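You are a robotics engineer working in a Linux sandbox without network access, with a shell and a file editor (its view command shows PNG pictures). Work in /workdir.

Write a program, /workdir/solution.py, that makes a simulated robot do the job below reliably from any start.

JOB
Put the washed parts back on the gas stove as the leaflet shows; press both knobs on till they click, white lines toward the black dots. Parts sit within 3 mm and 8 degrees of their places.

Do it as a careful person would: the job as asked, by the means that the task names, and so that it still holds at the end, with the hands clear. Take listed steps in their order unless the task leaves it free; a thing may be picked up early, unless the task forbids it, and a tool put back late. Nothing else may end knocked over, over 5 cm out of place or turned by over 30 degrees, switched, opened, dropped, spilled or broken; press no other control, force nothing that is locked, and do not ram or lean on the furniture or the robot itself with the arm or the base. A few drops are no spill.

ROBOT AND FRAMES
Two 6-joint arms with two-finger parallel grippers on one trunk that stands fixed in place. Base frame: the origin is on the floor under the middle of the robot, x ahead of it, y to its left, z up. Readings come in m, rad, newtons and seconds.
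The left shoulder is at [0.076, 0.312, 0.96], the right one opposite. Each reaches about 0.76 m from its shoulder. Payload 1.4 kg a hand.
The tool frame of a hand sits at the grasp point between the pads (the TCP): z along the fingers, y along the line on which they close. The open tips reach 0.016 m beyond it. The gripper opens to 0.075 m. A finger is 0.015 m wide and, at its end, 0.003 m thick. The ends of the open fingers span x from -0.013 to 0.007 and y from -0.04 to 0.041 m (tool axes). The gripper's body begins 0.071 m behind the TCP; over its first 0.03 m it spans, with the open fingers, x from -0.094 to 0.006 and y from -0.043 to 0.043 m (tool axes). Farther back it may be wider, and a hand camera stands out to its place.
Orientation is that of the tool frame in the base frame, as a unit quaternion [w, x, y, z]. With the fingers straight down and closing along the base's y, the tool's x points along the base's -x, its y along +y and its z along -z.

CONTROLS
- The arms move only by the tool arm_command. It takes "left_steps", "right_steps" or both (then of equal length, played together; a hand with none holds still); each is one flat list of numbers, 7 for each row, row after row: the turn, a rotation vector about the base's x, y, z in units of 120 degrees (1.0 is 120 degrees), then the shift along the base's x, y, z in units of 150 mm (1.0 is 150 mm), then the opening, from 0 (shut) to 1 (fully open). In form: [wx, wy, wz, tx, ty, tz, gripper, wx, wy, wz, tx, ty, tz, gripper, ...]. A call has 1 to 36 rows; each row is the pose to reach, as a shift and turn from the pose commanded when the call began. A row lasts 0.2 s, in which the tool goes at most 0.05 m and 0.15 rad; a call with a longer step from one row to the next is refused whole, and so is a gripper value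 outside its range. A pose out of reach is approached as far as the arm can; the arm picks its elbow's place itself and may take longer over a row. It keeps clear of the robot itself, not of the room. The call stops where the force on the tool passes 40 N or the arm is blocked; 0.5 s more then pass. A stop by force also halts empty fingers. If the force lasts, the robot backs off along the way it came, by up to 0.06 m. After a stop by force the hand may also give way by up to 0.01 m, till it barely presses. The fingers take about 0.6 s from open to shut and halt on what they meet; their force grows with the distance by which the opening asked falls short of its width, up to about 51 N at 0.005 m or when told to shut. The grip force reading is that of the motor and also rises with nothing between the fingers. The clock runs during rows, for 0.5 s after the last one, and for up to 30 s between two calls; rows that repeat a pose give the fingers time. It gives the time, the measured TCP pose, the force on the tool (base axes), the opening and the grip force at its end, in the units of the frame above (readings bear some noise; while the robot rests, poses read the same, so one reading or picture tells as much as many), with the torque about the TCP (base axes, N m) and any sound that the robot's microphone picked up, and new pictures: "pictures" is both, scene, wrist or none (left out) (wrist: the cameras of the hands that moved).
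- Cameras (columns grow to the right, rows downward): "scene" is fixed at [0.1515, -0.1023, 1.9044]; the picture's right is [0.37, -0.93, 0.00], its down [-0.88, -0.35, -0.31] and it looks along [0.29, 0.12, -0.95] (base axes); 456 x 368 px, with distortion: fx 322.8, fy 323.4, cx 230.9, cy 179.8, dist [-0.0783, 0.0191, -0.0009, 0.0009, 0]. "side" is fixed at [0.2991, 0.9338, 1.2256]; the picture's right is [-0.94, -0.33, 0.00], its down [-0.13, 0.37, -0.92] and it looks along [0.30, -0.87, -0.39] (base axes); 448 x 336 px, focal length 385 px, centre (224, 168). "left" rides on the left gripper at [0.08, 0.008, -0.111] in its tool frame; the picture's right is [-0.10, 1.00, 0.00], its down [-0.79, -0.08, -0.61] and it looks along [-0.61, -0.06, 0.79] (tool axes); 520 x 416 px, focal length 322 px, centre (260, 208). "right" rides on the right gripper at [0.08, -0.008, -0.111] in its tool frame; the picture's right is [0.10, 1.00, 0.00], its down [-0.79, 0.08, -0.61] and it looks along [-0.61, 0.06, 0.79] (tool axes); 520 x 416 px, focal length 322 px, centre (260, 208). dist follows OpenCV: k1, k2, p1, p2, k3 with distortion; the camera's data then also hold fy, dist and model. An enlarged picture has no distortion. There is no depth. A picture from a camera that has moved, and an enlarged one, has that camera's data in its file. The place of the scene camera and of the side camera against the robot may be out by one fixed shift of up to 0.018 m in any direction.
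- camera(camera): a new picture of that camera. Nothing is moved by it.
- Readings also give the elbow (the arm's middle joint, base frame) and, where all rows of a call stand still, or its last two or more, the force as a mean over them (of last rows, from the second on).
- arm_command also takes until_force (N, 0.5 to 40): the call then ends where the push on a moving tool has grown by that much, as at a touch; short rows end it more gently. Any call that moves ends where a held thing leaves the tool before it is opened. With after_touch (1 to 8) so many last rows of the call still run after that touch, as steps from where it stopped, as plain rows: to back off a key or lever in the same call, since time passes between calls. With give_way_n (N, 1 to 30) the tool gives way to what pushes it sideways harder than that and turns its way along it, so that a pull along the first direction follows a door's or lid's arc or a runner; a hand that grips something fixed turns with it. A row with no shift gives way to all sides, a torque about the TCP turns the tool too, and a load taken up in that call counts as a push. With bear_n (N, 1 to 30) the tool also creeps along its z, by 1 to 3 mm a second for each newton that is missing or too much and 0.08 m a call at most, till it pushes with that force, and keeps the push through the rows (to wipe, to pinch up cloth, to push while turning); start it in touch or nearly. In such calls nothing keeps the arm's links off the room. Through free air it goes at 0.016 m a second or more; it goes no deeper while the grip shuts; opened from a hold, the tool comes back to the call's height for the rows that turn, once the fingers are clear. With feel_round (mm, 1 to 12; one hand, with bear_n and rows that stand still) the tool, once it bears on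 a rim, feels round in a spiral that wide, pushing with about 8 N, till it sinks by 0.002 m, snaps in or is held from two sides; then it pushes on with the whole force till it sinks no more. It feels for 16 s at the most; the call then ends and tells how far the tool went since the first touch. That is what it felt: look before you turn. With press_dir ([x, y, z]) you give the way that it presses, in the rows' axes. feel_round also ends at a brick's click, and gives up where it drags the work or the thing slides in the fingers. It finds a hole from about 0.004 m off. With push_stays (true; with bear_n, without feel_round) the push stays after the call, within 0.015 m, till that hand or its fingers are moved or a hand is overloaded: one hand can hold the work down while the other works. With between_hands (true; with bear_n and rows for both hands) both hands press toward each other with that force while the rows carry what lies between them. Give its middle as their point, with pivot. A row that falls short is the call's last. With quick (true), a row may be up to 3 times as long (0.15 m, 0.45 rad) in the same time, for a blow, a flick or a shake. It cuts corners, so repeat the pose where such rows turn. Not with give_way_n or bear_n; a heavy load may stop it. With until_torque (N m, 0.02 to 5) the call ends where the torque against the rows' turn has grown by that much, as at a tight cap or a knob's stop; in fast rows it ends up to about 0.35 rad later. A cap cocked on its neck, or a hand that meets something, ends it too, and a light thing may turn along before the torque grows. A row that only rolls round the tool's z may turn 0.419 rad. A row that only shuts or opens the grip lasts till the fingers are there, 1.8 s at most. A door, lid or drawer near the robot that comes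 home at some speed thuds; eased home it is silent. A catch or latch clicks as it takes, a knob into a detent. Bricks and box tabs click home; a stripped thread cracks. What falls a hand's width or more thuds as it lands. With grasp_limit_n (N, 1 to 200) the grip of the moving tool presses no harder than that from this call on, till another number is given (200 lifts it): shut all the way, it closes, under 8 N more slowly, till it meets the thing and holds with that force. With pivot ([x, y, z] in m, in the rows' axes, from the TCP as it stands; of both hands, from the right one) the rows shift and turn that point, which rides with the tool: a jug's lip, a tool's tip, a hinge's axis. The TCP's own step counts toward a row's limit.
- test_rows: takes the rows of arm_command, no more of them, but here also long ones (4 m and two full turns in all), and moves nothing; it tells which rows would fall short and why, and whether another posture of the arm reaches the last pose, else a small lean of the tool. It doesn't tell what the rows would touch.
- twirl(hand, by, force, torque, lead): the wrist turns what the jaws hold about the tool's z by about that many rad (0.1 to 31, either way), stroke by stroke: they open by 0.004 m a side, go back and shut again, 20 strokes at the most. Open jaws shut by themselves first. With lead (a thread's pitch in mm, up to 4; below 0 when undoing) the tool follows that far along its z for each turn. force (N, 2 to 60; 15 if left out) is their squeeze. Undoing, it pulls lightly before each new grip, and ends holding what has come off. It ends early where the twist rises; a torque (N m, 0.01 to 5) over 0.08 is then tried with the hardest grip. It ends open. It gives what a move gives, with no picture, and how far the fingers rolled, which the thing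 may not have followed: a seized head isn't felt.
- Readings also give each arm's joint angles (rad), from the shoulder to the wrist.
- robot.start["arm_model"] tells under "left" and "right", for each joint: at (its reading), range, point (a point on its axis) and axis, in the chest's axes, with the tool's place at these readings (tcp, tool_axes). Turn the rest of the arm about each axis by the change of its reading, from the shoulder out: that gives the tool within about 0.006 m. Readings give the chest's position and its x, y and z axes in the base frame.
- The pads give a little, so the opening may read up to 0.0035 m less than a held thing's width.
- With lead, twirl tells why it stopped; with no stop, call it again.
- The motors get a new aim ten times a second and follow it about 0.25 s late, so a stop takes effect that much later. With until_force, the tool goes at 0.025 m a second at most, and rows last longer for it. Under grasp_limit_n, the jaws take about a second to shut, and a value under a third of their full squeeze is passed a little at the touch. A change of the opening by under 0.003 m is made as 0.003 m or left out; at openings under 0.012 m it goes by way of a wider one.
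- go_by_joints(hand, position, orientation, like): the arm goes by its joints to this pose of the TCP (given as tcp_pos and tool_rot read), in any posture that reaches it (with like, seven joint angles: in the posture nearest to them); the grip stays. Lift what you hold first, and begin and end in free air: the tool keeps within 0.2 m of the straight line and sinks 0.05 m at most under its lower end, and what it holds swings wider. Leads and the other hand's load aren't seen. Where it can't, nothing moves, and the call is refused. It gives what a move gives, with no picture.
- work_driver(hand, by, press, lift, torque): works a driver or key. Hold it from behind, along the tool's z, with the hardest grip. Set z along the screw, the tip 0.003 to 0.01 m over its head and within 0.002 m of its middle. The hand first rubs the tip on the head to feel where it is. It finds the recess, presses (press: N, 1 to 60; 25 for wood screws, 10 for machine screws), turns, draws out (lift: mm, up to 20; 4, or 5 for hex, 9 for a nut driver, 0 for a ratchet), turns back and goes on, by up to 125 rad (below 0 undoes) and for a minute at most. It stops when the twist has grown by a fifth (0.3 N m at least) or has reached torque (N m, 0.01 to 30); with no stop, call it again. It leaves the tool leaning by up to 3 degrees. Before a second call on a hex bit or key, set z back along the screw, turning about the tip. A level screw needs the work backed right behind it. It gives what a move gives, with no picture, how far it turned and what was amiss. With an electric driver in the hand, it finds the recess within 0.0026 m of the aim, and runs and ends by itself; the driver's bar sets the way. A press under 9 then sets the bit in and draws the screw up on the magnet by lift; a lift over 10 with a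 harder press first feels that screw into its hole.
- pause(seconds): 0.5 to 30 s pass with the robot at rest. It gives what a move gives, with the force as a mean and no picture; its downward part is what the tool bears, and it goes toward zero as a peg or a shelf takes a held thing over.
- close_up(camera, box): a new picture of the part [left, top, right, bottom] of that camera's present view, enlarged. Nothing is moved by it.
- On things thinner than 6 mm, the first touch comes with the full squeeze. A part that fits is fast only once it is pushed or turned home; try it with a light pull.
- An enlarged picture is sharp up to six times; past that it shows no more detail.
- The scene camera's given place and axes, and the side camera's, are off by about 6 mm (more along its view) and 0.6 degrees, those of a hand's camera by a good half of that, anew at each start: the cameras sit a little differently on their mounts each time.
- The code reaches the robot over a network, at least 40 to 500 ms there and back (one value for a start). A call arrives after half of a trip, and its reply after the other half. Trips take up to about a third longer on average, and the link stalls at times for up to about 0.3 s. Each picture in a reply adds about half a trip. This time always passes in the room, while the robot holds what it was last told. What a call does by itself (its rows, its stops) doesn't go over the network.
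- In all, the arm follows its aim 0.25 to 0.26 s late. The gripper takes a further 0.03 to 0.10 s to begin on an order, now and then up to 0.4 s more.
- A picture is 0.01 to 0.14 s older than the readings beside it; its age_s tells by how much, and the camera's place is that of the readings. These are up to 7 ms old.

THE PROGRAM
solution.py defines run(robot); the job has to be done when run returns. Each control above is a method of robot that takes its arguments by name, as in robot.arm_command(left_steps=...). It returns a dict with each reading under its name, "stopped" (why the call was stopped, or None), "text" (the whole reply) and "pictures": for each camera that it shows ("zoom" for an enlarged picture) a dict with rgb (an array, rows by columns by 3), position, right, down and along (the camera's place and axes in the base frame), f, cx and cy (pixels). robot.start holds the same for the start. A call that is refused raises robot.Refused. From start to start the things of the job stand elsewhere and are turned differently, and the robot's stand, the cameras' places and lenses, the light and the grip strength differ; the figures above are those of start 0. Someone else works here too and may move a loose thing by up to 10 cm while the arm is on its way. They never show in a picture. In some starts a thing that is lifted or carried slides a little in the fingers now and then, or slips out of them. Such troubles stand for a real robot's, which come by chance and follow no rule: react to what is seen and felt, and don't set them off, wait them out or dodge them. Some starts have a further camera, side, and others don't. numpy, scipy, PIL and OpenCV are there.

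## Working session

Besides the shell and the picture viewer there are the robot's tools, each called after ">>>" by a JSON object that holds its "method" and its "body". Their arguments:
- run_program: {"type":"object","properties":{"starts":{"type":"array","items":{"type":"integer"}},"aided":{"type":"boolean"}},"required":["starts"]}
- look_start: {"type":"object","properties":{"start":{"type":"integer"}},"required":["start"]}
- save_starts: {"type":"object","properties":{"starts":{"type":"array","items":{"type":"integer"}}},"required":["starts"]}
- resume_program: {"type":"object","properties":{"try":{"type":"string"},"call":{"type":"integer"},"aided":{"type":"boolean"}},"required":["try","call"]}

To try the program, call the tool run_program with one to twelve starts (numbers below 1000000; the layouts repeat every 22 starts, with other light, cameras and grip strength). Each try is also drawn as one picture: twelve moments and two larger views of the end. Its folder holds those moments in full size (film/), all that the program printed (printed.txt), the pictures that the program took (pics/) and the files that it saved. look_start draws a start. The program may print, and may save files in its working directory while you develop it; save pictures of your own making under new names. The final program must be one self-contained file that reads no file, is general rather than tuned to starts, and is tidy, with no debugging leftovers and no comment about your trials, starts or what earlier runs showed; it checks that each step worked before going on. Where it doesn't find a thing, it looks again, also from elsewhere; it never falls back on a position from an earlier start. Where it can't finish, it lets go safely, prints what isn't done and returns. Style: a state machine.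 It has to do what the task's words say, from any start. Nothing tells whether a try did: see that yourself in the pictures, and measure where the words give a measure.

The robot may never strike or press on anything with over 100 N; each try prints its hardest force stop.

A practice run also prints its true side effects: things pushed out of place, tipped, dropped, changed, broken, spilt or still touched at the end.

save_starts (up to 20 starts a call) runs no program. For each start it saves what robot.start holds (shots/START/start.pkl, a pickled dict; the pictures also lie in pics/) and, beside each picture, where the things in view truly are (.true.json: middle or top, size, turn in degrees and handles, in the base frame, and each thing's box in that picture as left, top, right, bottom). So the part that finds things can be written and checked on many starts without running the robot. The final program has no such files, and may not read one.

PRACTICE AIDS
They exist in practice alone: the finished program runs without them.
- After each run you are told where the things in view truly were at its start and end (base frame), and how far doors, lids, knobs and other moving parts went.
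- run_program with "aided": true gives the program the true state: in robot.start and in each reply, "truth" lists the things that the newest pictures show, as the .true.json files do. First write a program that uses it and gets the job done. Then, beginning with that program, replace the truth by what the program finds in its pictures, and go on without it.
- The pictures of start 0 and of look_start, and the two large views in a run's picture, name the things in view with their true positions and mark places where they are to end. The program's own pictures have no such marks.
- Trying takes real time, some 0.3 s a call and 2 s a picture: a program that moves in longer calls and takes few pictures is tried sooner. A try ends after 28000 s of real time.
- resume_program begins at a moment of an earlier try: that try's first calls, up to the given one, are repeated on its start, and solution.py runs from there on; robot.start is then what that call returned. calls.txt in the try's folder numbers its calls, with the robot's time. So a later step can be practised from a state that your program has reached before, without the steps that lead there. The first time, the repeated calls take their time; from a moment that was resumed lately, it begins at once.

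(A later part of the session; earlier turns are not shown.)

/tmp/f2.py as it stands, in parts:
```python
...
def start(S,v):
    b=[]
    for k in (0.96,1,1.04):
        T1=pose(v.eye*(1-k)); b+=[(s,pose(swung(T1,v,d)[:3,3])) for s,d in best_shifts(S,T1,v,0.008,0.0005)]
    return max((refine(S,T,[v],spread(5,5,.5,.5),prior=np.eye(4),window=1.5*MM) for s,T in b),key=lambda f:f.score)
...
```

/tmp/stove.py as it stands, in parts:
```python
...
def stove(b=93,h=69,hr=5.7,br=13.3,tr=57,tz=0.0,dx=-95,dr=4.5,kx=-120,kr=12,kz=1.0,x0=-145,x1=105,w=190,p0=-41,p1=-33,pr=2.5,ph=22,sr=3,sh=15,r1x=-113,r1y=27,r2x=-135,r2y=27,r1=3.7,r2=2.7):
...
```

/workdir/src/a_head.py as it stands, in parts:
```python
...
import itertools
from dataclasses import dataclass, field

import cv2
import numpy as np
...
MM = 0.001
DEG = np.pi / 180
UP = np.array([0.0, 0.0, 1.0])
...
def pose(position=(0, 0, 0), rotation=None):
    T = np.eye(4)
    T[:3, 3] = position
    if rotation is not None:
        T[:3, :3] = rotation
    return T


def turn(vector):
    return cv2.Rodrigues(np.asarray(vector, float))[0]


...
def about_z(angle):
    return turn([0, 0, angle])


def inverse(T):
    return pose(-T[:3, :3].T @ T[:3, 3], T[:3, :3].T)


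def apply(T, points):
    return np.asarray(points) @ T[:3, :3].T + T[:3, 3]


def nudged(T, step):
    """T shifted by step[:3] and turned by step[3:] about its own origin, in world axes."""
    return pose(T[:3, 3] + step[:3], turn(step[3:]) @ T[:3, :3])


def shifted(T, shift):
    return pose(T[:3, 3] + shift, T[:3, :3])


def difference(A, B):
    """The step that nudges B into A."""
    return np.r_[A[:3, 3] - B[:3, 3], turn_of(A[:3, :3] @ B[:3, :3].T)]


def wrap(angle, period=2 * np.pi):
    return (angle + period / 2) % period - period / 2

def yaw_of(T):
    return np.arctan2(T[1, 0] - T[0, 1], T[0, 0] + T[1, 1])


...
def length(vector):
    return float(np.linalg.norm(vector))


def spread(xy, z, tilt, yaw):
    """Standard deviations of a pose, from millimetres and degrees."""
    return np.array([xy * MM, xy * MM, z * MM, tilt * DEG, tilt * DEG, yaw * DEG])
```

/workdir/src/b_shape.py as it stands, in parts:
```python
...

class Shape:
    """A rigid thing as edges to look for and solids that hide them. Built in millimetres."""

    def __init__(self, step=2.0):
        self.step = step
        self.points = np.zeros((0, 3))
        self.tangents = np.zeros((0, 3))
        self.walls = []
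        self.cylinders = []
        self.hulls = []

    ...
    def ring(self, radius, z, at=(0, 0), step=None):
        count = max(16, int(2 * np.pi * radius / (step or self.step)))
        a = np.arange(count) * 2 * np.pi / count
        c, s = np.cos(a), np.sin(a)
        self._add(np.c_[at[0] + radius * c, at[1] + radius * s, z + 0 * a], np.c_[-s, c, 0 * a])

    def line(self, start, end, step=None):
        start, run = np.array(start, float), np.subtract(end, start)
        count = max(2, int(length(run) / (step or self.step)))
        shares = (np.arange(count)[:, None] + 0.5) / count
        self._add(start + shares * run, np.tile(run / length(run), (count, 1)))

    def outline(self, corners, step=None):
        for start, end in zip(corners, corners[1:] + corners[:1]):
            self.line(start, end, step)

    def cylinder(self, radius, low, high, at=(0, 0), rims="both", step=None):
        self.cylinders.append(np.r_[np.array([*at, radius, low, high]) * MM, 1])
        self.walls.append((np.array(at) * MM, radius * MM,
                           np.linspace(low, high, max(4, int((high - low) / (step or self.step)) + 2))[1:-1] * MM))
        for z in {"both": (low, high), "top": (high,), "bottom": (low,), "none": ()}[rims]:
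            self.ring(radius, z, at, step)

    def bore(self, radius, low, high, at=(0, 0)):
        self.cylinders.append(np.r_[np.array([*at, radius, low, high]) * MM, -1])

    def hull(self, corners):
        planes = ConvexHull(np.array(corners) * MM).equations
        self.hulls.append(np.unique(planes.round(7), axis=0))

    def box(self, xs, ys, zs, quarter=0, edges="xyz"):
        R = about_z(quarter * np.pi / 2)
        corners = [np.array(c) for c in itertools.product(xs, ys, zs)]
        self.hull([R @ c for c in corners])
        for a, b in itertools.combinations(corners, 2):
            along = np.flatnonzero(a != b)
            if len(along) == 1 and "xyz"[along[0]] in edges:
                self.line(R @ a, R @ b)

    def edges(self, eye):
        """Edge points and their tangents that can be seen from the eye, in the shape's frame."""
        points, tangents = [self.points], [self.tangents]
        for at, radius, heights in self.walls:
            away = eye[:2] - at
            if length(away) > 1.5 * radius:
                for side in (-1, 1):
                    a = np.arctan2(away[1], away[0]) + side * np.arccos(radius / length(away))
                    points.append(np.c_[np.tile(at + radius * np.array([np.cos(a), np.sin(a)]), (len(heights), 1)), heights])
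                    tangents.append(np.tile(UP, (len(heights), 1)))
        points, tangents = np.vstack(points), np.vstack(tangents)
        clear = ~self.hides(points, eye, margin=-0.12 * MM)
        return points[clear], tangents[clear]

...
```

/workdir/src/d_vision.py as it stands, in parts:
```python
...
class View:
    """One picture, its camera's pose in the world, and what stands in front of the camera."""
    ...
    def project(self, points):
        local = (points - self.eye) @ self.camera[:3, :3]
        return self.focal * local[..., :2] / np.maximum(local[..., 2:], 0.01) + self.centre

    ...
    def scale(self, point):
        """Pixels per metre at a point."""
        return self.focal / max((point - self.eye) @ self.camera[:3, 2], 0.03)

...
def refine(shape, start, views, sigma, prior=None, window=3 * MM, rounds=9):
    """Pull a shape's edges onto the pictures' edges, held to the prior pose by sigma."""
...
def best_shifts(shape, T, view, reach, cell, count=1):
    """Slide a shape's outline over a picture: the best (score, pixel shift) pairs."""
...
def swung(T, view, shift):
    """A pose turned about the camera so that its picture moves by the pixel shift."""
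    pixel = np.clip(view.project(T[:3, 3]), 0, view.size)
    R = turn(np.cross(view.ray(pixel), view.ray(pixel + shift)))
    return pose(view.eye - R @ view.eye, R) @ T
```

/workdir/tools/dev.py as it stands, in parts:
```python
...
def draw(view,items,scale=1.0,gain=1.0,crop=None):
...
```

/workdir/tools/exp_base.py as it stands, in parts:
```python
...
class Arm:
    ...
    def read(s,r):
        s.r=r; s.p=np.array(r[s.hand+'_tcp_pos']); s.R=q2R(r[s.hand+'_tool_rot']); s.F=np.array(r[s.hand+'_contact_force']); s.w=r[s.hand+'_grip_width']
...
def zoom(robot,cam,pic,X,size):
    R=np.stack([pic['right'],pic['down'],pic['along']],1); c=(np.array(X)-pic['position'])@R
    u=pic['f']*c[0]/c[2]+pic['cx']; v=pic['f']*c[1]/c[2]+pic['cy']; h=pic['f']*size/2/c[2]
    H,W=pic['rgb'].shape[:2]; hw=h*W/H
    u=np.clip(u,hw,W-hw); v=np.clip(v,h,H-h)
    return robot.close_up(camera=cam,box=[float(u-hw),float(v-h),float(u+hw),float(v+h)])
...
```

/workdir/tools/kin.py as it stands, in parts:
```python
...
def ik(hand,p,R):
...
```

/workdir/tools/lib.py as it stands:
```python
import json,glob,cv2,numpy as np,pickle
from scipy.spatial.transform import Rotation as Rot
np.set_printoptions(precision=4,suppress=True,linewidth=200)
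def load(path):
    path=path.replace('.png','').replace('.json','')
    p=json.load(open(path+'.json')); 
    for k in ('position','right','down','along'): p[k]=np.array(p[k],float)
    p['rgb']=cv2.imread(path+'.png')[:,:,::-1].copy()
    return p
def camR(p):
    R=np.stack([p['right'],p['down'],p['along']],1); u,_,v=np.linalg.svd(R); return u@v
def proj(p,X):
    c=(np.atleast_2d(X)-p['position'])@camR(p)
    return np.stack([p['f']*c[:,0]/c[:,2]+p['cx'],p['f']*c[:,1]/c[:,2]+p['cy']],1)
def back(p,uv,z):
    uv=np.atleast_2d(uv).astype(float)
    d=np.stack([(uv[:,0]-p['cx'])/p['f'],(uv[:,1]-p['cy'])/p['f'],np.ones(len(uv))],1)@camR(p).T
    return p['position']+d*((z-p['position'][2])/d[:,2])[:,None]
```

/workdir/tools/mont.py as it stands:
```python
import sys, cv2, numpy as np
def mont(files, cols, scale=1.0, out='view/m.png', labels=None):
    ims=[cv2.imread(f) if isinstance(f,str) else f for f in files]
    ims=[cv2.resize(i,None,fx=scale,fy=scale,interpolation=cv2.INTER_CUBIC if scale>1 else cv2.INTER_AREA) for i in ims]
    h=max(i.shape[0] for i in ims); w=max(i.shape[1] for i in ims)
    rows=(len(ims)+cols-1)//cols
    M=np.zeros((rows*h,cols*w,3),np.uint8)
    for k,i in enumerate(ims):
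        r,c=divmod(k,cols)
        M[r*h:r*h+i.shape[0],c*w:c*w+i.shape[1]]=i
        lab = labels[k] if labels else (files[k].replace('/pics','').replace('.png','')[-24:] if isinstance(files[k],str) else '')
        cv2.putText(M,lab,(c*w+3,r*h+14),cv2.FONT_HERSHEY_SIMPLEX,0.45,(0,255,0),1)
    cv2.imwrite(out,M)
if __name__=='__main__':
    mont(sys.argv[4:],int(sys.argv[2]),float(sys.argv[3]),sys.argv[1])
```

```bash
cd /workdir; python - <<'E'
import re
s=open('src/b_shape.py').read()
s=s.replace('''        self.walls = []
''','''        self.faces = np.zeros((0, 3))
        self.walls = []
''')
s=s.replace('''        for z in {"both": (low, high), "top": (high,), "bottom": (low,), "none": ()}[rims]:
            self.ring(radius, z, at, step)
''','''        for z in {"both": (low, high), "top": (high,), "bottom": (low,)}[rims]:
            self.ring(radius, z, at, step)
        spots = lattice((-radius, radius), (-radius, radius), (low, high))
        spots = spots[np.hypot(spots[:, 0], spots[:, 1]) <= radius]
        self.faces = np.vstack([self.faces, (spots + (*at, 0)) * MM])
''')
s=s.replace('''        self.hull([R @ c for c in corners])
''','''        self.hull([R @ c for c in corners])
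        self.faces = np.vstack([self.faces, lattice(xs, ys, zs) @ R.T * MM])
''')
s=s.replace('''    def edges(self, eye):''','''    @cached_property
    def cloud(self):
        """Points all over the shape, closely spaced."""
        return np.vstack([self.points, self.faces])

    @cached_property
    def sparse_cloud(self):
        return self.cloud[np.unique(np.round(self.cloud / (8 * MM)), axis=0, return_index=True)[1]]

    def edges(self, eye):''')
s=s.replace('''class Shape:''','''def lattice(xs, ys, levels, step=1.5):
    """Points that fill a rectangle at each of the levels."""
    xs, ys = (np.linspace(a, b, int(np.ceil((b - a) / step)) + 1) for a, b in (xs, ys))
    return np.stack(np.meshgrid(xs, ys, levels), -1).reshape(-1, 3)


class Shape:''')
open('src/b_shape.py','w').write(s)
s=open('src/a_head.py').read()
s=s.replace("from dataclasses import dataclass, field\n","from dataclasses import dataclass, field\nfrom functools import cached_property, lru_cache\n")
s=s.replace('''def apply(T, points):
    return np.asarray(points) @ T[:3, :3].T + T[:3, 3]
''','''def apply(T, points):
    """Points carried by a pose, or by each pose of a stack."""
    origin = T[:3, 3] if T.ndim == 2 else T[:, None, :3, 3]
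    return np.asarray(points) @ np.swapaxes(T[..., :3, :3], -1, -2) + origin
''')
s=s.replace('''def nudged(T, step):
    """T shifted by step[:3] and turned by step[3:] about its own origin, in world axes."""
    return pose(T[:3, 3] + step[:3], turn(step[3:]) @ T[:3, :3])


def shifted(T, shift):
    return pose(T[:3, 3] + shift, T[:3, :3])
''','''def nudged(T, step):
    """T shifted by step[:3] and turned by step[3:] about its own origin, in world axes."""
    moved = shifted(T, step[..., :3])
    moved[..., :3, :3] = Rotation.from_rotvec(step[..., 3:]).as_matrix() @ T[..., :3, :3]
    return moved


def shifted(T, shift):
    moved = T.copy()
    moved[..., :3, 3] += shift
    return moved


def blend(A, B, share):
    return nudged(A, share * difference(B, A))
''')
s=s.replace('''def spread(''','''def lever(offset):
    """Turns a small step about one point into the same step about a point at this offset."""
    matrix = np.eye(6)
    matrix[:3, 3:] = np.cross(np.eye(3), offset).T
    return matrix


def spread(''')
open('src/a_head.py','w').write(s)
E
cat > src/c_models.py <<'E'
# ---------------------------------------------------------------- the stove, its parts and the hand
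# The stove's frame lies on its top between the burners, with x toward the back.
# A part's frame has the stove's axes when the part is in its place.

TABLE_HEIGHT = 0.74
STOVE_HEIGHT = 65 * MM
BOARD_HEIGHT = 12 * MM
PLATE = [(-160, -190, 0), (100, -190, 0), (100, 190, 0), (-160, 190, 0)]
BOARD = [(-105, -165, 0), (105, -165, 0), (105, 165, 0), (-105, 165, 0)]
SOCKET = [(-46, 29, 8), (-10, 29, 8), (-10, 65, 8), (-46, 65, 8)]
BURNER_Y, STEM_X, FOOT = 92, -122, 68


def stove_shape():
    shape = Shape(3)
    shape.outline(PLATE, 6)
    for y, pin_x in ((BURNER_Y, -42), (-BURNER_Y, -34)):
        for i, j in itertools.product((-1, 1), repeat=2):
            shape.ring(5.25, 0, (i * FOOT, y + j * FOOT))
        shape.ring(57.5, 0, (0, y), 5)
        for radius, z, x, dy in ((12.65, 0, 0, 0), (4.4, 0, -95, 0), (12.5, 0.5, STEM_X, 0),
                                 (3.6, 0, -112.2, 26.2), (2.7, 0, -133.6, 25.3)):
            shape.ring(radius, z, (x, y + dy))
        shape.cylinder(2.5, 0, 24, (pin_x, y), "top", 2)
        shape.cylinder(2.75, 0.5, 15, (STEM_X, y), "top", 2)
    return shape


def board_shape():
    shape = Shape(6)
    for a, b in zip(np.array(BOARD), np.roll(BOARD, -1, 0)):
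        shape.line(a + 0.06 * (b - a), b + 0.06 * (a - b))
    return shape


def body_shape(radius, bare=False):
    shape = Shape(1.5)
    shape.cylinder(12, -21, 0, rims="bottom")
    shape.cylinder(radius, 0, 8.7)
    shape.cylinder(12.4, 8.7, 17.1)
    shape.bore(8.7, 8.7, 17.1)
    shape.ring(11.5, 18)
    shape.ring(8.7, 18)
    if not bare:
        shape.box((-radius - 17, -radius + 1.2), (-8, 8), (0, 4.8))
        shape.ring(3.85, 4.8, (-radius - 9, 0))
    return shape


def crown_shape(radius):
    shape = Shape(1.5)
    shape.cylinder(radius, 0, 15.8)
    shape.bore(13.5, 0, 15.8)
    shape.ring(13.5, 15.8)
    shape.ring(13.5, 0)
    return shape


def cap_shape(radius):
    shape = Shape(1.5)
    shape.cylinder(radius, 0, 6.6)
    shape.cylinder(12.5, -7, 0, rims="bottom")
    return shape


def knob_shape(bare=False):
    shape = Shape(1.2)
    shape.cylinder(18, 0, 8.7)
    if not bare:
        shape.box((-18, 18), (-4.35, 4.35), (8.7, 24))
        shape.outline([(0.8, -2.6, 24), (17.6, -2.6, 24), (17.6, 2.6, 24), (0.8, 2.6, 24)])
    return shape


def support_shape():
    shape = Shape(4)
    for quarter in range(4):
        shape.box((FOOT - 3.7, FOOT + 3.7), (-FOOT - 3.7, FOOT + 3.7), (14, 22), quarter, "y")
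        shape.box((62, 72), (-2.6, 2.6), (22, 58), quarter, "z")
        shape.box((34, 72), (-2.6, 2.6), (48, 58), quarter)
        shape.cylinder(4.7, 0, 14, about_z(quarter * np.pi / 2)[:2, :2] @ [FOOT, FOOT], "bottom", 2)
    return shape


@lru_cache(64)
def finger_edges(opening):
    """The edges of both fingers that the hand's camera sees, in the tool frame."""
    corners = np.array([(-9.0, 0.2, 13.9), (-58.2, 3.3, -38.6), (3.8, 1.0, 19.1), (4.2, 3.6, 18.8),
                        (4.1, 4.8, 12.7), (4.2, 8.6, -9.3), (4.4, 26.7, -53.0)])
    shape = Shape()
    for side in (-1, 1):
        placed = (corners + (0, opening / 2, 0)) * (1, side, 1)
        for a, b, step in ((0, 1, 2.4), (0, 2, 2.2), (2, 3, 0.6), (3, 4, 1.0), (4, 5, 1.4), (5, 6, 2.0)):
            shape.line(placed[a], placed[b], step)
    return shape


FINGER_SECTIONS = np.array([  # z, x from and to, thickness
    (16, -7, 6, 3), (6, -14, 7, 5), (-10, -31, 7, 9), (-39, -58, 7, 20), (-71, -88, 7, 30)])


@lru_cache(64)
def hand_screen(opening):
    """The solids of a hand that hide things from its own camera."""
    shape = Shape()
    for side in (-1, 1):
        shape.hull([(x, side * (opening / 2 + y), z + 2)
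                    for z, x0, x1, thickness in FINGER_SECTIONS for x in (x0, x1) for y in (0, thickness)])
    shape.hull(list(itertools.product((-94, 6), (-55, 55), (-110, -60))))
    return shape


@lru_cache(64)
def hand_cloud(opening):
    """Points on the underside of a hand, its camera included, that could touch something."""
    points = []
    for z in (16, 13, 10, 6, 1, -4, -10, -17, -24, -31, -39, -49, -60, -71):
        x0, x1, thickness = (np.interp(-z, -FINGER_SECTIONS[:, 0], FINGER_SECTIONS[:, k]) for k in (1, 2, 3))
        for side in (-1, 1):
            points += [(x, side * (opening / 2 + y), z) for x in np.linspace(x0, x1, 4) for y in (0.5, thickness)]
    points += list(lattice((-94, 6), (-45, 45), (-71, -101), 25))
    points += list(lattice((72, 98), (-20, 20), (-100, -130), 14))
    points += list(lattice((20, 60), (-15, 15), (-112,), 15))
    return np.array(points) * MM


@dataclass(frozen=True)
class Grip:
    """A family of ways to hold a part, in millimetres and degrees."""
    spot: tuple                 # where the fingers go, with x along the hand's heading
    width: float
    opening: float
    headings: tuple = tuple(range(0, 360, 10))
    by_tips: bool = True        # the lowest corner of the tips goes to the spot, else the pads' middle
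    cost: float = 0.0

    def tool(self, heading, lean):
        """The tool's pose in the part's frame."""
        R = turn([0, -lean * DEG, 0]) @ np.diag([-1.0, 1.0, -1.0])
        point = (np.clip(0.4 * lean, -6, 5), 0, 16) if self.by_tips else (0, 0, 0)
        return pose(rotation=about_z(heading * DEG)) @ pose((self.spot - R @ point) * MM, R)


@dataclass(frozen=True, eq=False)
class Kind:
    name: str
    shape: Shape
    core: Shape                 # the shape without what tells its yaw
    radius: float
    period: float               # the turn after which it looks the same; 0 if it is round
    grips: tuple
    seat: tuple                 # its place against its burner's middle
    entry: float                # how far above its place it first touches


def body_kind(size, radius):
    return Kind(f"{size} burner body", body_shape(radius), body_shape(radius, True), (radius + 17) * MM, 2 * np.pi,
                (Grip((0, 0, 10.5), 24.8, 46),), (0, 0, 0), 24 * MM)


def crown_kind(size, radius):
    shape = crown_shape(radius)
    grips = (Grip((0, 0, 4), 2 * radius, min(75, 2 * radius + 20)),
             Grip((0, 0, 7), 2 * radius, 2 * radius + 10, cost=0.6))
    return Kind(f"{size} burner crown", shape, shape, radius * MM, 0, grips, (0, 0, 8.7 * MM), 9.3 * MM)


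def cap_kind(size, radius):
    shape = cap_shape(radius)
    grips = (Grip((0, 0, -2), 2 * radius, min(75, 2 * radius + 20)),
             Grip((0, 0, -0.5), 2 * radius, 2 * radius + 10, cost=0.6))
    return Kind(f"{size} burner cap", shape, shape, radius * MM, 0, grips, (0, 0, 24.5 * MM), 7 * MM)


BODIES = body_kind("large", 33), body_kind("small", 25)
CROWNS = crown_kind("large", 29), crown_kind("small", 21)
CAPS = cap_kind("large", 30), cap_kind("small", 22)
SUPPORT = Kind("pan support", support_shape(), support_shape(), 100 * MM, np.pi / 2,
               (Grip((-64, 0, 51), 5.2, 30, (0, 90, 180, 270), by_tips=False),), (0, 0, -8 * MM), 8 * MM)
KNOB = Kind("gas knob", knob_shape(), knob_shape(True), 18 * MM, 2 * np.pi,
            (Grip((-2, 0, 10.5), 8.7, 30, (0, 180)), Grip((0, 0, 4), 36, 54, (90, 270), cost=0.8)),
            (STEM_X * MM, 0, 1 * MM), 14 * MM)
LEAFLET = BODIES, CROWNS, CAPS, (SUPPORT, SUPPORT), (KNOB, KNOB)    # each step: left burner, right burner
STOVE, BOARD_EDGES = stove_shape(), board_shape()


E
cat > src/e_terrain.py <<'E'
# ---------------------------------------------------------------- room to move

class Terrain:
    """A map of heights over the table, for finding how near points come to anything on it."""
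    CELL = 2 * MM
    CORNER = np.array([0.1, -0.9])
    SIZE = (500, 900)
    RADII = np.array([0, 1, 2, 3, 5, 8, 12])

    def __init__(self, level):
        self.heights = np.full(self.SIZE, level, np.float32)

    def cells(self, points):
        index = np.rint((points[..., :2] - self.CORNER) / self.CELL).astype(int)
        return np.clip(index[..., 0], 0, self.SIZE[0] - 1), np.clip(index[..., 1], 0, self.SIZE[1] - 1)

    def add_slab(self, corners):
        mask = np.zeros(self.SIZE, np.uint8)
        cv2.fillConvexPoly(mask, np.stack(self.cells(corners)[::-1], 1).astype(np.int32), 1)
        np.maximum(self.heights, corners[:, 2].max(), out=self.heights, where=mask > 0)

    def add_cloud(self, points):
        np.maximum.at(self.heights, self.cells(points), points[:, 2])

    @cached_property
    def grown(self):
        """The heights with everything made wider by each of the radii."""
        return np.dstack([cv2.dilate(self.heights, cv2.getStructuringElement(cv2.MORPH_ELLIPSE, (2 * r + 1,) * 2))
                          for r in self.RADII])

    def clearance(self, points):
        """The least distance to the terrain over each set of points; below zero if inside it."""
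        above = points[..., 2:] - self.grown[self.cells(points)]
        return np.maximum(above, np.where(self.RADII > 0, (self.RADII - 0.5) * self.CELL, -1)).min((-1, -2))

    def lift(self, points):
        """How far each set of points has to rise to be over all that is near it."""
        return (self.grown[(*self.cells(points), -1)] - points[..., 2]).max(-1)

    def drop(self, points):
        """How far the points can fall, edges of the terrain not counted."""
        shrunk = cv2.erode(self.heights, np.ones((7, 7), np.uint8))
        return float((points[:, 2] - shrunk[self.cells(points)]).min())


E
cat > src/f_arm.py <<'E'
# ---------------------------------------------------------------- the arms

class Posture:
    """The joints of an arm that put its tool at a pose, or at each pose of a stack."""
    UPPER_ARM, FOREARM, FULL_STRETCH = 0.264, np.hypot(0.245, 0.06), 0.506

    def __init__(self, base, T):
        self.base, self.tool = base, T
        x, y, z = (T[..., :3, k] for k in range(3))
        self.wrist = T[..., :3, 3] - 0.044 * x - 0.1663 * z
        away = self.wrist - base
        self.azimuth = np.arctan2(away[..., 1], away[..., 0])
        self.out = np.stack([np.cos(self.azimuth), np.sin(self.azimuth), 0 * self.azimuth], -1)
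        self.across = np.cross(UP, self.out)
        self.side = np.arcsin(np.clip(np.sum(z * self.across, -1), -1, 1))
        self.pitch = np.arctan2(np.sum(z * self.out, -1), -z[..., 2])
        self.hinge = self.in_plane(self.pitch)
        self.roll = np.arctan2(np.sum(self.hinge * y, -1), -np.sum(self.hinge * x, -1))
        radial = np.hypot(away[..., 0], away[..., 1]) - 0.02 - 0.074 * np.sin(self.pitch)
        height = away[..., 2] + 0.074 * np.cos(self.pitch)
        self.stretch = np.hypot(radial, height)
        self.rise = np.arctan2(height, radial)
        self.upper_rise = self.rise + self.corner(self.UPPER_ARM, self.FOREARM)
        self.bend = self.rise - self.corner(self.FOREARM, self.UPPER_ARM) - np.arctan2(0.06, 0.245) + np.pi / 2 - self.pitch

    def in_plane(self, rise):
        return np.cos(rise)[..., None] * self.out + np.sin(rise)[..., None] * UP

    def corner(self, near, far):
        return np.arccos(np.clip((near ** 2 + self.stretch ** 2 - far ** 2) / (2 * near * self.stretch), -1, 1))

    def strain(self):
        """Zero for an easy posture, about one for each limit that is near, infinite beyond one."""
        nearness = np.stack([(self.stretch - 0.45) / (self.FULL_STRETCH - 0.45), (0.26 - self.stretch) / 0.06,
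                             (abs(self.roll) - 1.5) / 0.5, (abs(self.bend) - 1.3) / 0.2, (abs(self.side) - 0.6) / 0.6])
        return np.where(nearness.max(0) > 1, np.inf, np.sum(np.maximum(nearness, 0) ** 3, 0))

    def error_rates(self):
        """How the tool's true pose departs from the reading for each unit of each known kind of error."""
        tcp, R = self.tool[..., :3, 3], self.tool[..., :3, :3]
        shoulder = self.base + 0.02 * self.out
        level = [0 * tcp + axis for axis in np.eye(3)]
        pitches = [shoulder, shoulder + self.UPPER_ARM * self.in_plane(self.upper_rise),
                   shoulder + self.stretch[..., None] * self.in_plane(self.rise)]
        loaded = [(point, self.across) for point in pitches] + [(self.wrist, self.hinge)]
        weight = tcp + R @ (-0.044, 0, -0.11)

        def swing(point, axis):
            return np.concatenate([np.cross(axis, tcp - point), axis], -1)

        def slide(axis):
            return np.concatenate([axis, 0 * axis], -1)

        rates = [swing(*joint) for joint in loaded + [(self.wrist, R[..., 2])]]
        rates += [swing(point, axis) * np.sum(np.cross(UP, weight - point) * axis, -1)[..., None] / 0.4 for point, axis in loaded]
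        for point, axes in ((self.base, level), (tcp, [R[..., k] for k in range(3)]), (tcp, level)):
            rates += [slide(axis) for axis in axes] + [swing(point, axis) for axis in axes]
        return np.stack(rates, -1)


def wrist_rotation(azimuth, pitch, side, roll):
    return Rotation.from_euler("ZYX", [azimuth, -pitch, side]).as_matrix() @ np.diag([-1.0, 1.0, -1.0]) @ about_z(roll)


def facing(position, heading, lean):
    """A tool pose with level jaws and fingers that lean toward the heading."""
    return pose(position, wrist_rotation(heading, lean, 0, 0))


class Calibration:
    """Learns from landmarks how an arm's true pose differs from its readings (a Kalman filter).

    The errors are offsets and sag of the joints, a shift and turn of the arm's base and of its tool,
    and play, which holds only until the arm has moved on.
    """
    PLAY = spread(1.0, 0.6, 0.15, 0.2)

    def __init__(self, base):
        self.base = base
        self.errors = np.r_[np.zeros(5), np.full(4, 0.5 * DEG), np.zeros(18)]
        self.doubt = np.diag(np.r_[np.array([1.2, 1.2, 2.5, 1.5, 1.5, 0.4, 0.4, 0.4, 0.4]) * DEG,
                                   spread(20, 15, 1.5, 1.2), spread(3, 3, 0.5, 1.2), self.PLAY] ** 2)

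    def true(self, reading):
        return nudged(reading, Posture(self.base, reading).error_rates() @ self.errors)

    def reading(self, true, rounds=3):
        reading = true
        for _ in range(rounds):
            reading = nudged(true, -Posture(self.base, reading).error_rates() @ self.errors)
        return reading

    def covariance(self, reading):
        rates = Posture(self.base, reading).error_rates()
        return rates @ self.doubt @ rates.T

    def forget_play(self, distance):
        keep = np.r_[np.ones(21), np.full(6, np.exp(-distance / 0.15))]
        self.errors *= keep
        self.doubt *= np.outer(keep, keep)
        self.doubt[21:, 21:] += np.diag(self.PLAY ** 2) * (1 - keep[-1] ** 2)

    def learn(self, reading, true, noise):
        rates = Posture(self.base, reading).error_rates()
        gain = self.doubt @ rates.T @ np.linalg.inv(rates @ self.doubt @ rates.T + noise)
        self.errors += gain @ (difference(true, reading) - rates @ self.errors)
        self.doubt -= gain @ rates @ self.doubt
        self.doubt = (self.doubt + self.doubt.T) / 2


class Arm:
    """One arm. Poses given to it and by it are true poses in the world, not readings."""
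    ROW_SHIFT, ROW_TURN = 0.04, 0.13

    def __init__(self, robot, name):
        self.robot, self.name = robot, name
        self.sign = 1 if name == "left" else -1
        self.base = np.array(robot.start["chest position"]) + (0.06, 0.3 * self.sign, 0)
        self.calibration = Calibration(self.base)
        self.reading = None
        self.take(robot.start)
        self.command = self.reading
        self.opening = 75.0
        self.lens = View(robot.start["pictures"][name], inverse(self.reading))
        self.mount = np.eye(4)

    def take(self, reply):
        w, x, y, z = reply[f"{self.name}_tool_rot"]
        before, self.reading = self.reading, pose(reply[f"{self.name}_tcp_pos"], Rotation.from_quat([x, y, z, w]).as_matrix())
        if before is not None:
            step = difference(self.reading, before)
            self.calibration.forget_play(length(step[:3]) + 0.15 * length(step[3:]))
        self.reply = reply
        self.width = reply[f"{self.name}_grip_width"] / MM
        self.force = np.array(reply[f"{self.name}_contact_force"])

    @property
    def tool(self):
        return self.calibration.true(self.reading)

    def strain(self, tools):
        return Posture(self.base, self.calibration.reading(tools, 1)).strain()

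    # -- moving

    def play(self, commands, opening=None, **options):
        """Send poses as rows. Returns why the arm stopped short, or None."""
        self.opening = self.opening if opening is None else opening
        while commands:
            rows = []
            for command in commands[:36]:
                step = difference(command, self.command)
                if length(step[3:]) > 2.0:
                    break
                rows.append([*step[3:] / (120 * DEG), *step[:3] / 0.15, min(self.opening / 75, 1.0)])
            self.take(self.robot.arm_command(**{f"{self.name}_steps": np.ravel(rows).tolist()}, **options))
            self.command, commands = commands[len(rows) - 1], commands[len(rows):]
            if self.reply["stopped"] or length(self.command[:3, 3] - self.reading[:3, 3]) > 0.015:
                self.command = self.reading
                return self.reply["stopped"] or "fell short"
        return None

    def rows(self, start, end, pace):
        step = difference(end, start)
        count = int(np.ceil(max(length(step[:3]) / pace, length(step[3:]) / self.ROW_TURN, 1)))
        return [blend(start, end, (k + 1) / count) for k in range(count)]

    def within_reach(self, reading):
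        """The pose drawn back toward the shoulder as far as it has to be."""
        posture = Posture(self.base, reading)
        excess = max(posture.stretch - Posture.FULL_STRETCH - 0.004, 0) / np.cos(posture.rise)
        return shifted(reading, -excess * posture.out)

    def move(self, *tools, pace=0.02, opening=None, **options):
        """Go through poses in straight lines, resting at each."""
        commands = [self.command]
        for tool in tools:
            commands += self.rows(commands[-1], self.within_reach(self.calibration.reading(tool)), pace)
            commands.append(commands[-1])
        return self.play(commands[1:], opening, **options)

    def settle(self, tool, tolerance=0.6 * MM, tries=6):
        """Correct the command until the soft joints really rest at the pose."""
        for _ in range(tries):
            miss = difference(self.calibration.reading(tool), self.reading)
            if length(miss[:3]) < tolerance and length(miss[3:]) < 0.6 * DEG:
                return
            if self.play(self.rows(self.command, nudged(self.command, miss), 0.01)):
                return

    def grip(self, opening, **options):
        self.play([self.command] * 4, opening, **options)

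    def travel(self, goal, terrain, load=np.zeros((0, 3)), opening=None, **options):
        """Go to a pose in an arch over the terrain, with the points of what the hand carries."""
        points = np.vstack([hand_cloud(round(max(self.width, opening or 0))), load])
        ends = self.command, self.within_reach(self.calibration.reading(goal))
        angles = [np.array([p.azimuth, p.pitch, p.side, p.roll]) for p in (Posture(self.base, end) for end in ends)]
        run = ends[1][:3, 3] - ends[0][:3, 3]
        count = int(max(length(run) / 0.03, length(angles[1] - angles[0]) / 0.11)) + 2
        shares = np.linspace(0, 1, count)
        path = np.array([pose(ends[0][:3, 3] + s * run, wrist_rotation(*(angles[0] + s * (angles[1] - angles[0])))) for s in shares])
        for _ in range(3):
            lifts = np.maximum(terrain.lift(apply(self.calibration.true(path), points)) + 12 * MM, 0)
            path[:, 2, 3] = arch(path[:, 2, 3] + lifts)
            path = np.array([self.within_reach(T) for T in path])
        commands = [self.command]
        for index, command in enumerate([*path, ends[1]]):
            gap = difference(command, commands[-1])
            if length(gap) > 1e-4:
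                commands += self.rows(commands[-1], command, self.ROW_SHIFT)
                if index in (0, count - 1):
                    commands.append(command)
        return self.play(commands[1:] + [ends[1]], opening, **options)

    # -- seeing

    def view(self, picture):
        """A picture from the hand's camera, placed in the true tool frame."""
        screen = hand_screen(round(self.width)), np.eye(4), 1.5 * MM
        return View(picture, self.mount @ inverse(self.reading), [screen])

    def picture(self):
        pictures = self.reply.get("pictures") or {}
        if self.name not in pictures:
            pictures = self.robot.camera(camera=self.name)["pictures"]
        return self.view(pictures[self.name])

    def close_up(self, points):
        """An enlarged picture of the region that holds these points of the world."""
        lens = self.lens
        pixels = lens.project(apply(inverse(self.tool @ self.mount), points))
        half = lens.size / 2 * np.clip((np.ptp(pixels, axis=0) / lens.size).max(), 1 / 6, 1)
        middle = np.clip((pixels.min(0) + pixels.max(0)) / 2, half, lens.size - half)
        reply = self.robot.close_up(camera=self.name, box=np.r_[middle - half, middle + half].tolist())
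        return self.view(reply["pictures"]["zoom"])

    def find_mount(self, pictures):
        """Learn how the camera really sits from where it sees the open fingers."""
        fingers = finger_edges(round(self.width))
        views = [View(picture, inverse(self.reading)) for picture in pictures]
        starts = []
        for depth in (0.93, 0.965, 1.0, 1.035, 1.07):
            T = pose(views[0].eye * (1 - depth))
            starts += [pose(swung(T, views[0], shift)[:3, 3]) for _, shift in best_shifts(fingers, T, views[0], 10 * MM, 0.5 * MM)]
        fit = max((refine(fingers, T, views, spread(5, 5, 0.4, 0.4), np.eye(4), 1.5 * MM) for T in starts), key=lambda f: f.score)
        if fit.score > 0.45:
            self.mount = inverse(fit.pose)
        return fit.score > 0.45


def arch(heights):
    """The lowest profile without a dip that stays above the heights."""
    rising = np.maximum.accumulate(heights)
    falling = np.maximum.accumulate(heights[::-1])[::-1]
    return np.minimum(rising, falling)


E
cat > /tmp/t1.py <<'E'
exec(open('/workdir/tools/dev.py').read())
from kin import ik
rng=np.random.default_rng(0)
for k in range(5):
    T=pose([0.5,0.2,0.85]+rng.normal(size=3)*0.04,wrist_rotation(*rng.normal(size=4)*0.3+[0,0.4,0,0]))
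    q,d=ik('left',T[:3,3],T[:3,:3]); p=Posture(np.array([0.06,0.3,0.96]),T)
    print(q,d,'|',np.round([-p.azimuth,np.pi/2-p.upper_rise,p.bend,np.pi/2+p.side,-p.roll,p.stretch],4), abs(wrist_rotation(p.azimuth,p.pitch,p.side,p.roll)-T[:3,:3]).max(), p.strain())
c=Calibration(np.array([0.06,0.3,0.96])); print(difference(c.true(T),T)/spread(1,1,1,1), difference(c.true(c.reading(T)),T))
t=time.time(); Ts=np.array([T]*1000); c.reading(Ts,1); print(time.time()-t)
print(len(hand_cloud(75)),[len(k.shape.cloud) for k in (BODIES[0],SUPPORT)],[len(k.shape.sparse_cloud) for k in (BODIES[0],SUPPORT)])
E
python /tmp/t1.py
```

```text
[ 0.3034  0.7716  0.      1.1686  1.0103  1.7515 -0.0606] 0.4616426815970809 | [ 0.3034  0.7716  1.0103  1.7515 -0.0606  0.4616] 1.1102230246251565e-16 0.008986591088939812
[ 0.0392  0.9737  0.      1.2687  0.6096  0.8223 -0.1195] 0.44950747550453674 | [ 0.0392  0.9737  0.6096  0.8223 -0.1195  0.4495] 5.551115123125783e-16 0.015163104512155851
[0.4695 0.4974 0.     1.8813 0.382  2.0492 0.4036] 0.3520910849751508 | [0.4695 0.4974 0.382  2.0492 0.4036 0.3521] 4.440892098500626e-16 0.0
[0.1896 0.6864 0.     1.4131 0.5627 1.5527 0.6929] 0.430023974981303 | [0.1896 0.6864 0.5627 1.5527 0.6929 0.43  ] 5.551115123125783e-16 0.0
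[0.2879 0.6451 0.     1.671  0.5163 1.8065 0.1528] 0.3897418828984996 | [0.2879 0.6451 0.5163 1.8065 0.1528 0.3897] 4.440892098500626e-16 0.0
[-3.4875  0.9864 -5.2073  0.2405  0.8644 -0.0048] [ 0. -0.  0. -0. -0. -0.]
0.006608724594116211
310 [4824, 7288] [176, 352]
```

```bash
cd /workdir
cat > src/g_find.py <<'E'
# ---------------------------------------------------------------- finding things

WORK_AREA = (0.33, 0.87), (-0.78, 0.66)
SURVEY_SCALE = 900          # pixels per metre on the table


def survey_boxes(picture):
    """Overlapping parts of the scene camera's view that together cover the work area."""
    view = View(picture)
    spots = lattice(*WORK_AREA, (TABLE_HEIGHT,), 0.03)
    local = (spots - view.eye) @ view.camera[:3, :3]
    pixels = cv2.projectPoints(local, np.zeros(3), np.zeros(3),
                               np.array([[view.focal, 0, view.centre[0]], [0, view.focal, view.centre[1]], [0, 0, 1]]),
                               np.array(picture.get("dist", np.zeros(5)), float))[0][:, 0]
    half = view.size / 2 * view.scale(spots.mean(0)) / SURVEY_SCALE
    middles = lattice(*zip(half, view.size - half), (0,), 6)[:, :2]
    covers = np.all(abs(middles[:, None] - pixels) < 0.9 * half, 2)
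    left, worth, boxes = covers.any(0), 1 / np.maximum(covers.sum(0), 1), []
    while left.any():
        best = np.argmax(covers[:, left] @ worth[left] ** 2)
        left &= ~covers[best]
        boxes.append(np.r_[middles[best] - half, middles[best] + half].tolist())
    return boxes


def mosaic(pictures):
    """Enlarged pictures of one camera, joined into one that looks straight down."""
    tiles = [View(picture) for picture in pictures]
    eye, (xs, ys) = tiles[0].eye, WORK_AREA
    size = np.array([np.ptp(ys) + 0.04, np.ptp(xs) + 0.04]) * SURVEY_SCALE
    whole = View(dict(position=eye, right=(0, -1, 0), down=(-1, 0, 0), along=(0, 0, -1), f=SURVEY_SCALE * (eye[2] - TABLE_HEIGHT),
                      cx=(ys[1] + 0.02 - eye[1]) * SURVEY_SCALE, cy=(xs[1] + 0.02 - eye[0]) * SURVEY_SCALE,
                      rgb=np.zeros((int(size[1]), int(size[0]), 3), np.float32)))
    grid = np.dstack(np.meshgrid(*map(np.arange, whole.size)))
    rays = np.dstack([(grid - whole.centre) / whole.focal, np.ones(grid.shape[:2])]) @ whole.camera[:3, :3].T
    total, weights = np.zeros_like(whole.rgb), np.full(grid.shape[:2], 1e-6, np.float32)
    for tile in tiles:
        pixels = tile.project(eye + rays).astype(np.float32)
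        weight = np.clip(np.minimum(pixels, tile.size - 1 - pixels).min(2), 0, 60) ** 2
        logs = np.log(cv2.remap(tile.rgb, pixels, None, cv2.INTER_CUBIC) + np.float32(25))
        shared = (weight > 4) & (weights > 4)
        if shared.sum() > 500:
            logs += np.median(total[shared] / weights[shared, None] - logs[shared])
        total += logs * weight[..., None]
        weights += weight
    whole.rgb = np.where(weights[..., None] > 0.01, np.exp(total / weights[..., None]) - 25, 100).astype(np.float32)
    return whole


def at_height(T, view, z):
    """A pose slid along the camera's ray to a height."""
    ray = T[:3, 3] - view.eye
    return shifted(T, ray * (z - T[2, 3]) / ray[2])


def matches(shape, guesses, view, reach, cell, count=1):
    """Each guess slid over the picture at its own height: (score, pose) pairs, the best first."""
    found = [(score, pose(at_height(swung(T, view, shift), view, T[2, 3])[:3, 3], T[:3, :3]))
             for T in guesses for score, shift in best_shifts(shape, T, view, reach, cell, count)]
    return sorted(found, key=lambda pair: -pair[0])


def best_fit(shape, starts, views, sigma, window, prior=None):
    fits = [refine(shape, T, views, sigma, prior, window) for T in starts]
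    return max(fits, key=lambda fit: fit.score, default=Fit(np.eye(4)))


def find_stove(view):
    guesses = [pose((0.6, 0, TABLE_HEIGHT + STOVE_HEIGHT + dz), about_z(yaw * DEG))
               for yaw in range(-24, 25, 3) for dz in (-0.02, 0.02)]
    starts = [T for _, T in matches(STOVE, guesses, view, 0.35, 4 * MM)[:4]]
    return best_fit(STOVE, starts, [view], spread(20, 30, 0.01, 3), 8 * MM)


def find_boards(view, stove):
    """The best fitting board on each side of the stove."""
    boards = []
    for side in (1, -1):
        middle = apply(stove, (-0.04, 0.37 * side, BOARD_HEIGHT - STOVE_HEIGHT))
        guesses = [pose(middle, about_z(yaw_of(stove) + yaw * DEG)) for yaw in range(-30, 31, 2)]
        starts = [T for _, T in matches(BOARD_EDGES, guesses, view, 0.12, 3 * MM)[:5]]
        boards.append(best_fit(BOARD_EDGES, starts, [view], spread(10, 1, 0.01, 3), 6 * MM))
    return boards


E
cat > /tmp/t2.py <<'E'
exec(open('/workdir/tools/dev.py').read())
ims=[]
for st in (0,8,12,2):
    s=pickle.load(open(f'shots/{st}/start.pkl','rb')); print('boxes',len(survey_boxes(s['pictures']['scene'])))
    t=time.time()
    v=mosaic([load(f) for f in sorted(glob.glob(f'runs/008_start{st}/pics/*zoom.png'))]); t1=time.time()
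    f=find_stove(v); t2=time.time(); B=find_boards(v,f.pose)
    print(st,round(f.score,2),f.pose[:3,3],yaw_of(f.pose)/DEG,[(round(b.score,2),b.pose[:3,3].round(3),round(yaw_of(b.pose)/DEG,1)) for b in B],round(t1-t,1),round(t2-t1,1),round(time.time()-t2,1))
    v.rgb=np.clip(v.rgb/np.percentile(v.rgb,99)*255,0,255)
    ims.append(draw(v,[(STOVE,f.pose)]+[(BOARD_EDGES,b.pose) for b in B],0.7))
mont(ims,2)
E
rm -f view/m.png; python /tmp/t2.py
```

```text
boxes 10
0 0.71 [ 0.6069 -0.0388  0.8145] -0.5428289428904256 [(0.59, array([0.462, 0.33 , 0.761]), np.float64(-0.6)), (0.54, array([ 0.455, -0.402,  0.761]), np.float64(-0.4))] 1.3 0.6 0.5
boxes 11
8 0.51 [ 0.6118 -0.0472  0.8316] 0.6793872599982129 [(0.5, array([0.466, 0.316, 0.78 ]), np.float64(0.5)), (0.51, array([ 0.474, -0.415,  0.78 ]), np.float64(0.7))] 1.1 0.6 0.5
boxes 12
12 0.66 [ 0.6188 -0.1023  0.8245] -0.4396047363094335 [(0.5, array([0.475, 0.26 , 0.772]), np.float64(-0.6)), (0.54, array([ 0.47 , -0.47 ,  0.773]), np.float64(-0.3))] 1.1 0.6 0.5
boxes 10
2 0.68 [ 0.6206 -0.161   0.8304] 0.05311296337213013 [(0.53, array([0.474, 0.198, 0.778]), np.float64(-0.1)), (0.49, array([ 0.474, -0.53 ,  0.778]), np.float64(0.0))] 1.2 0.5 0.3
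```

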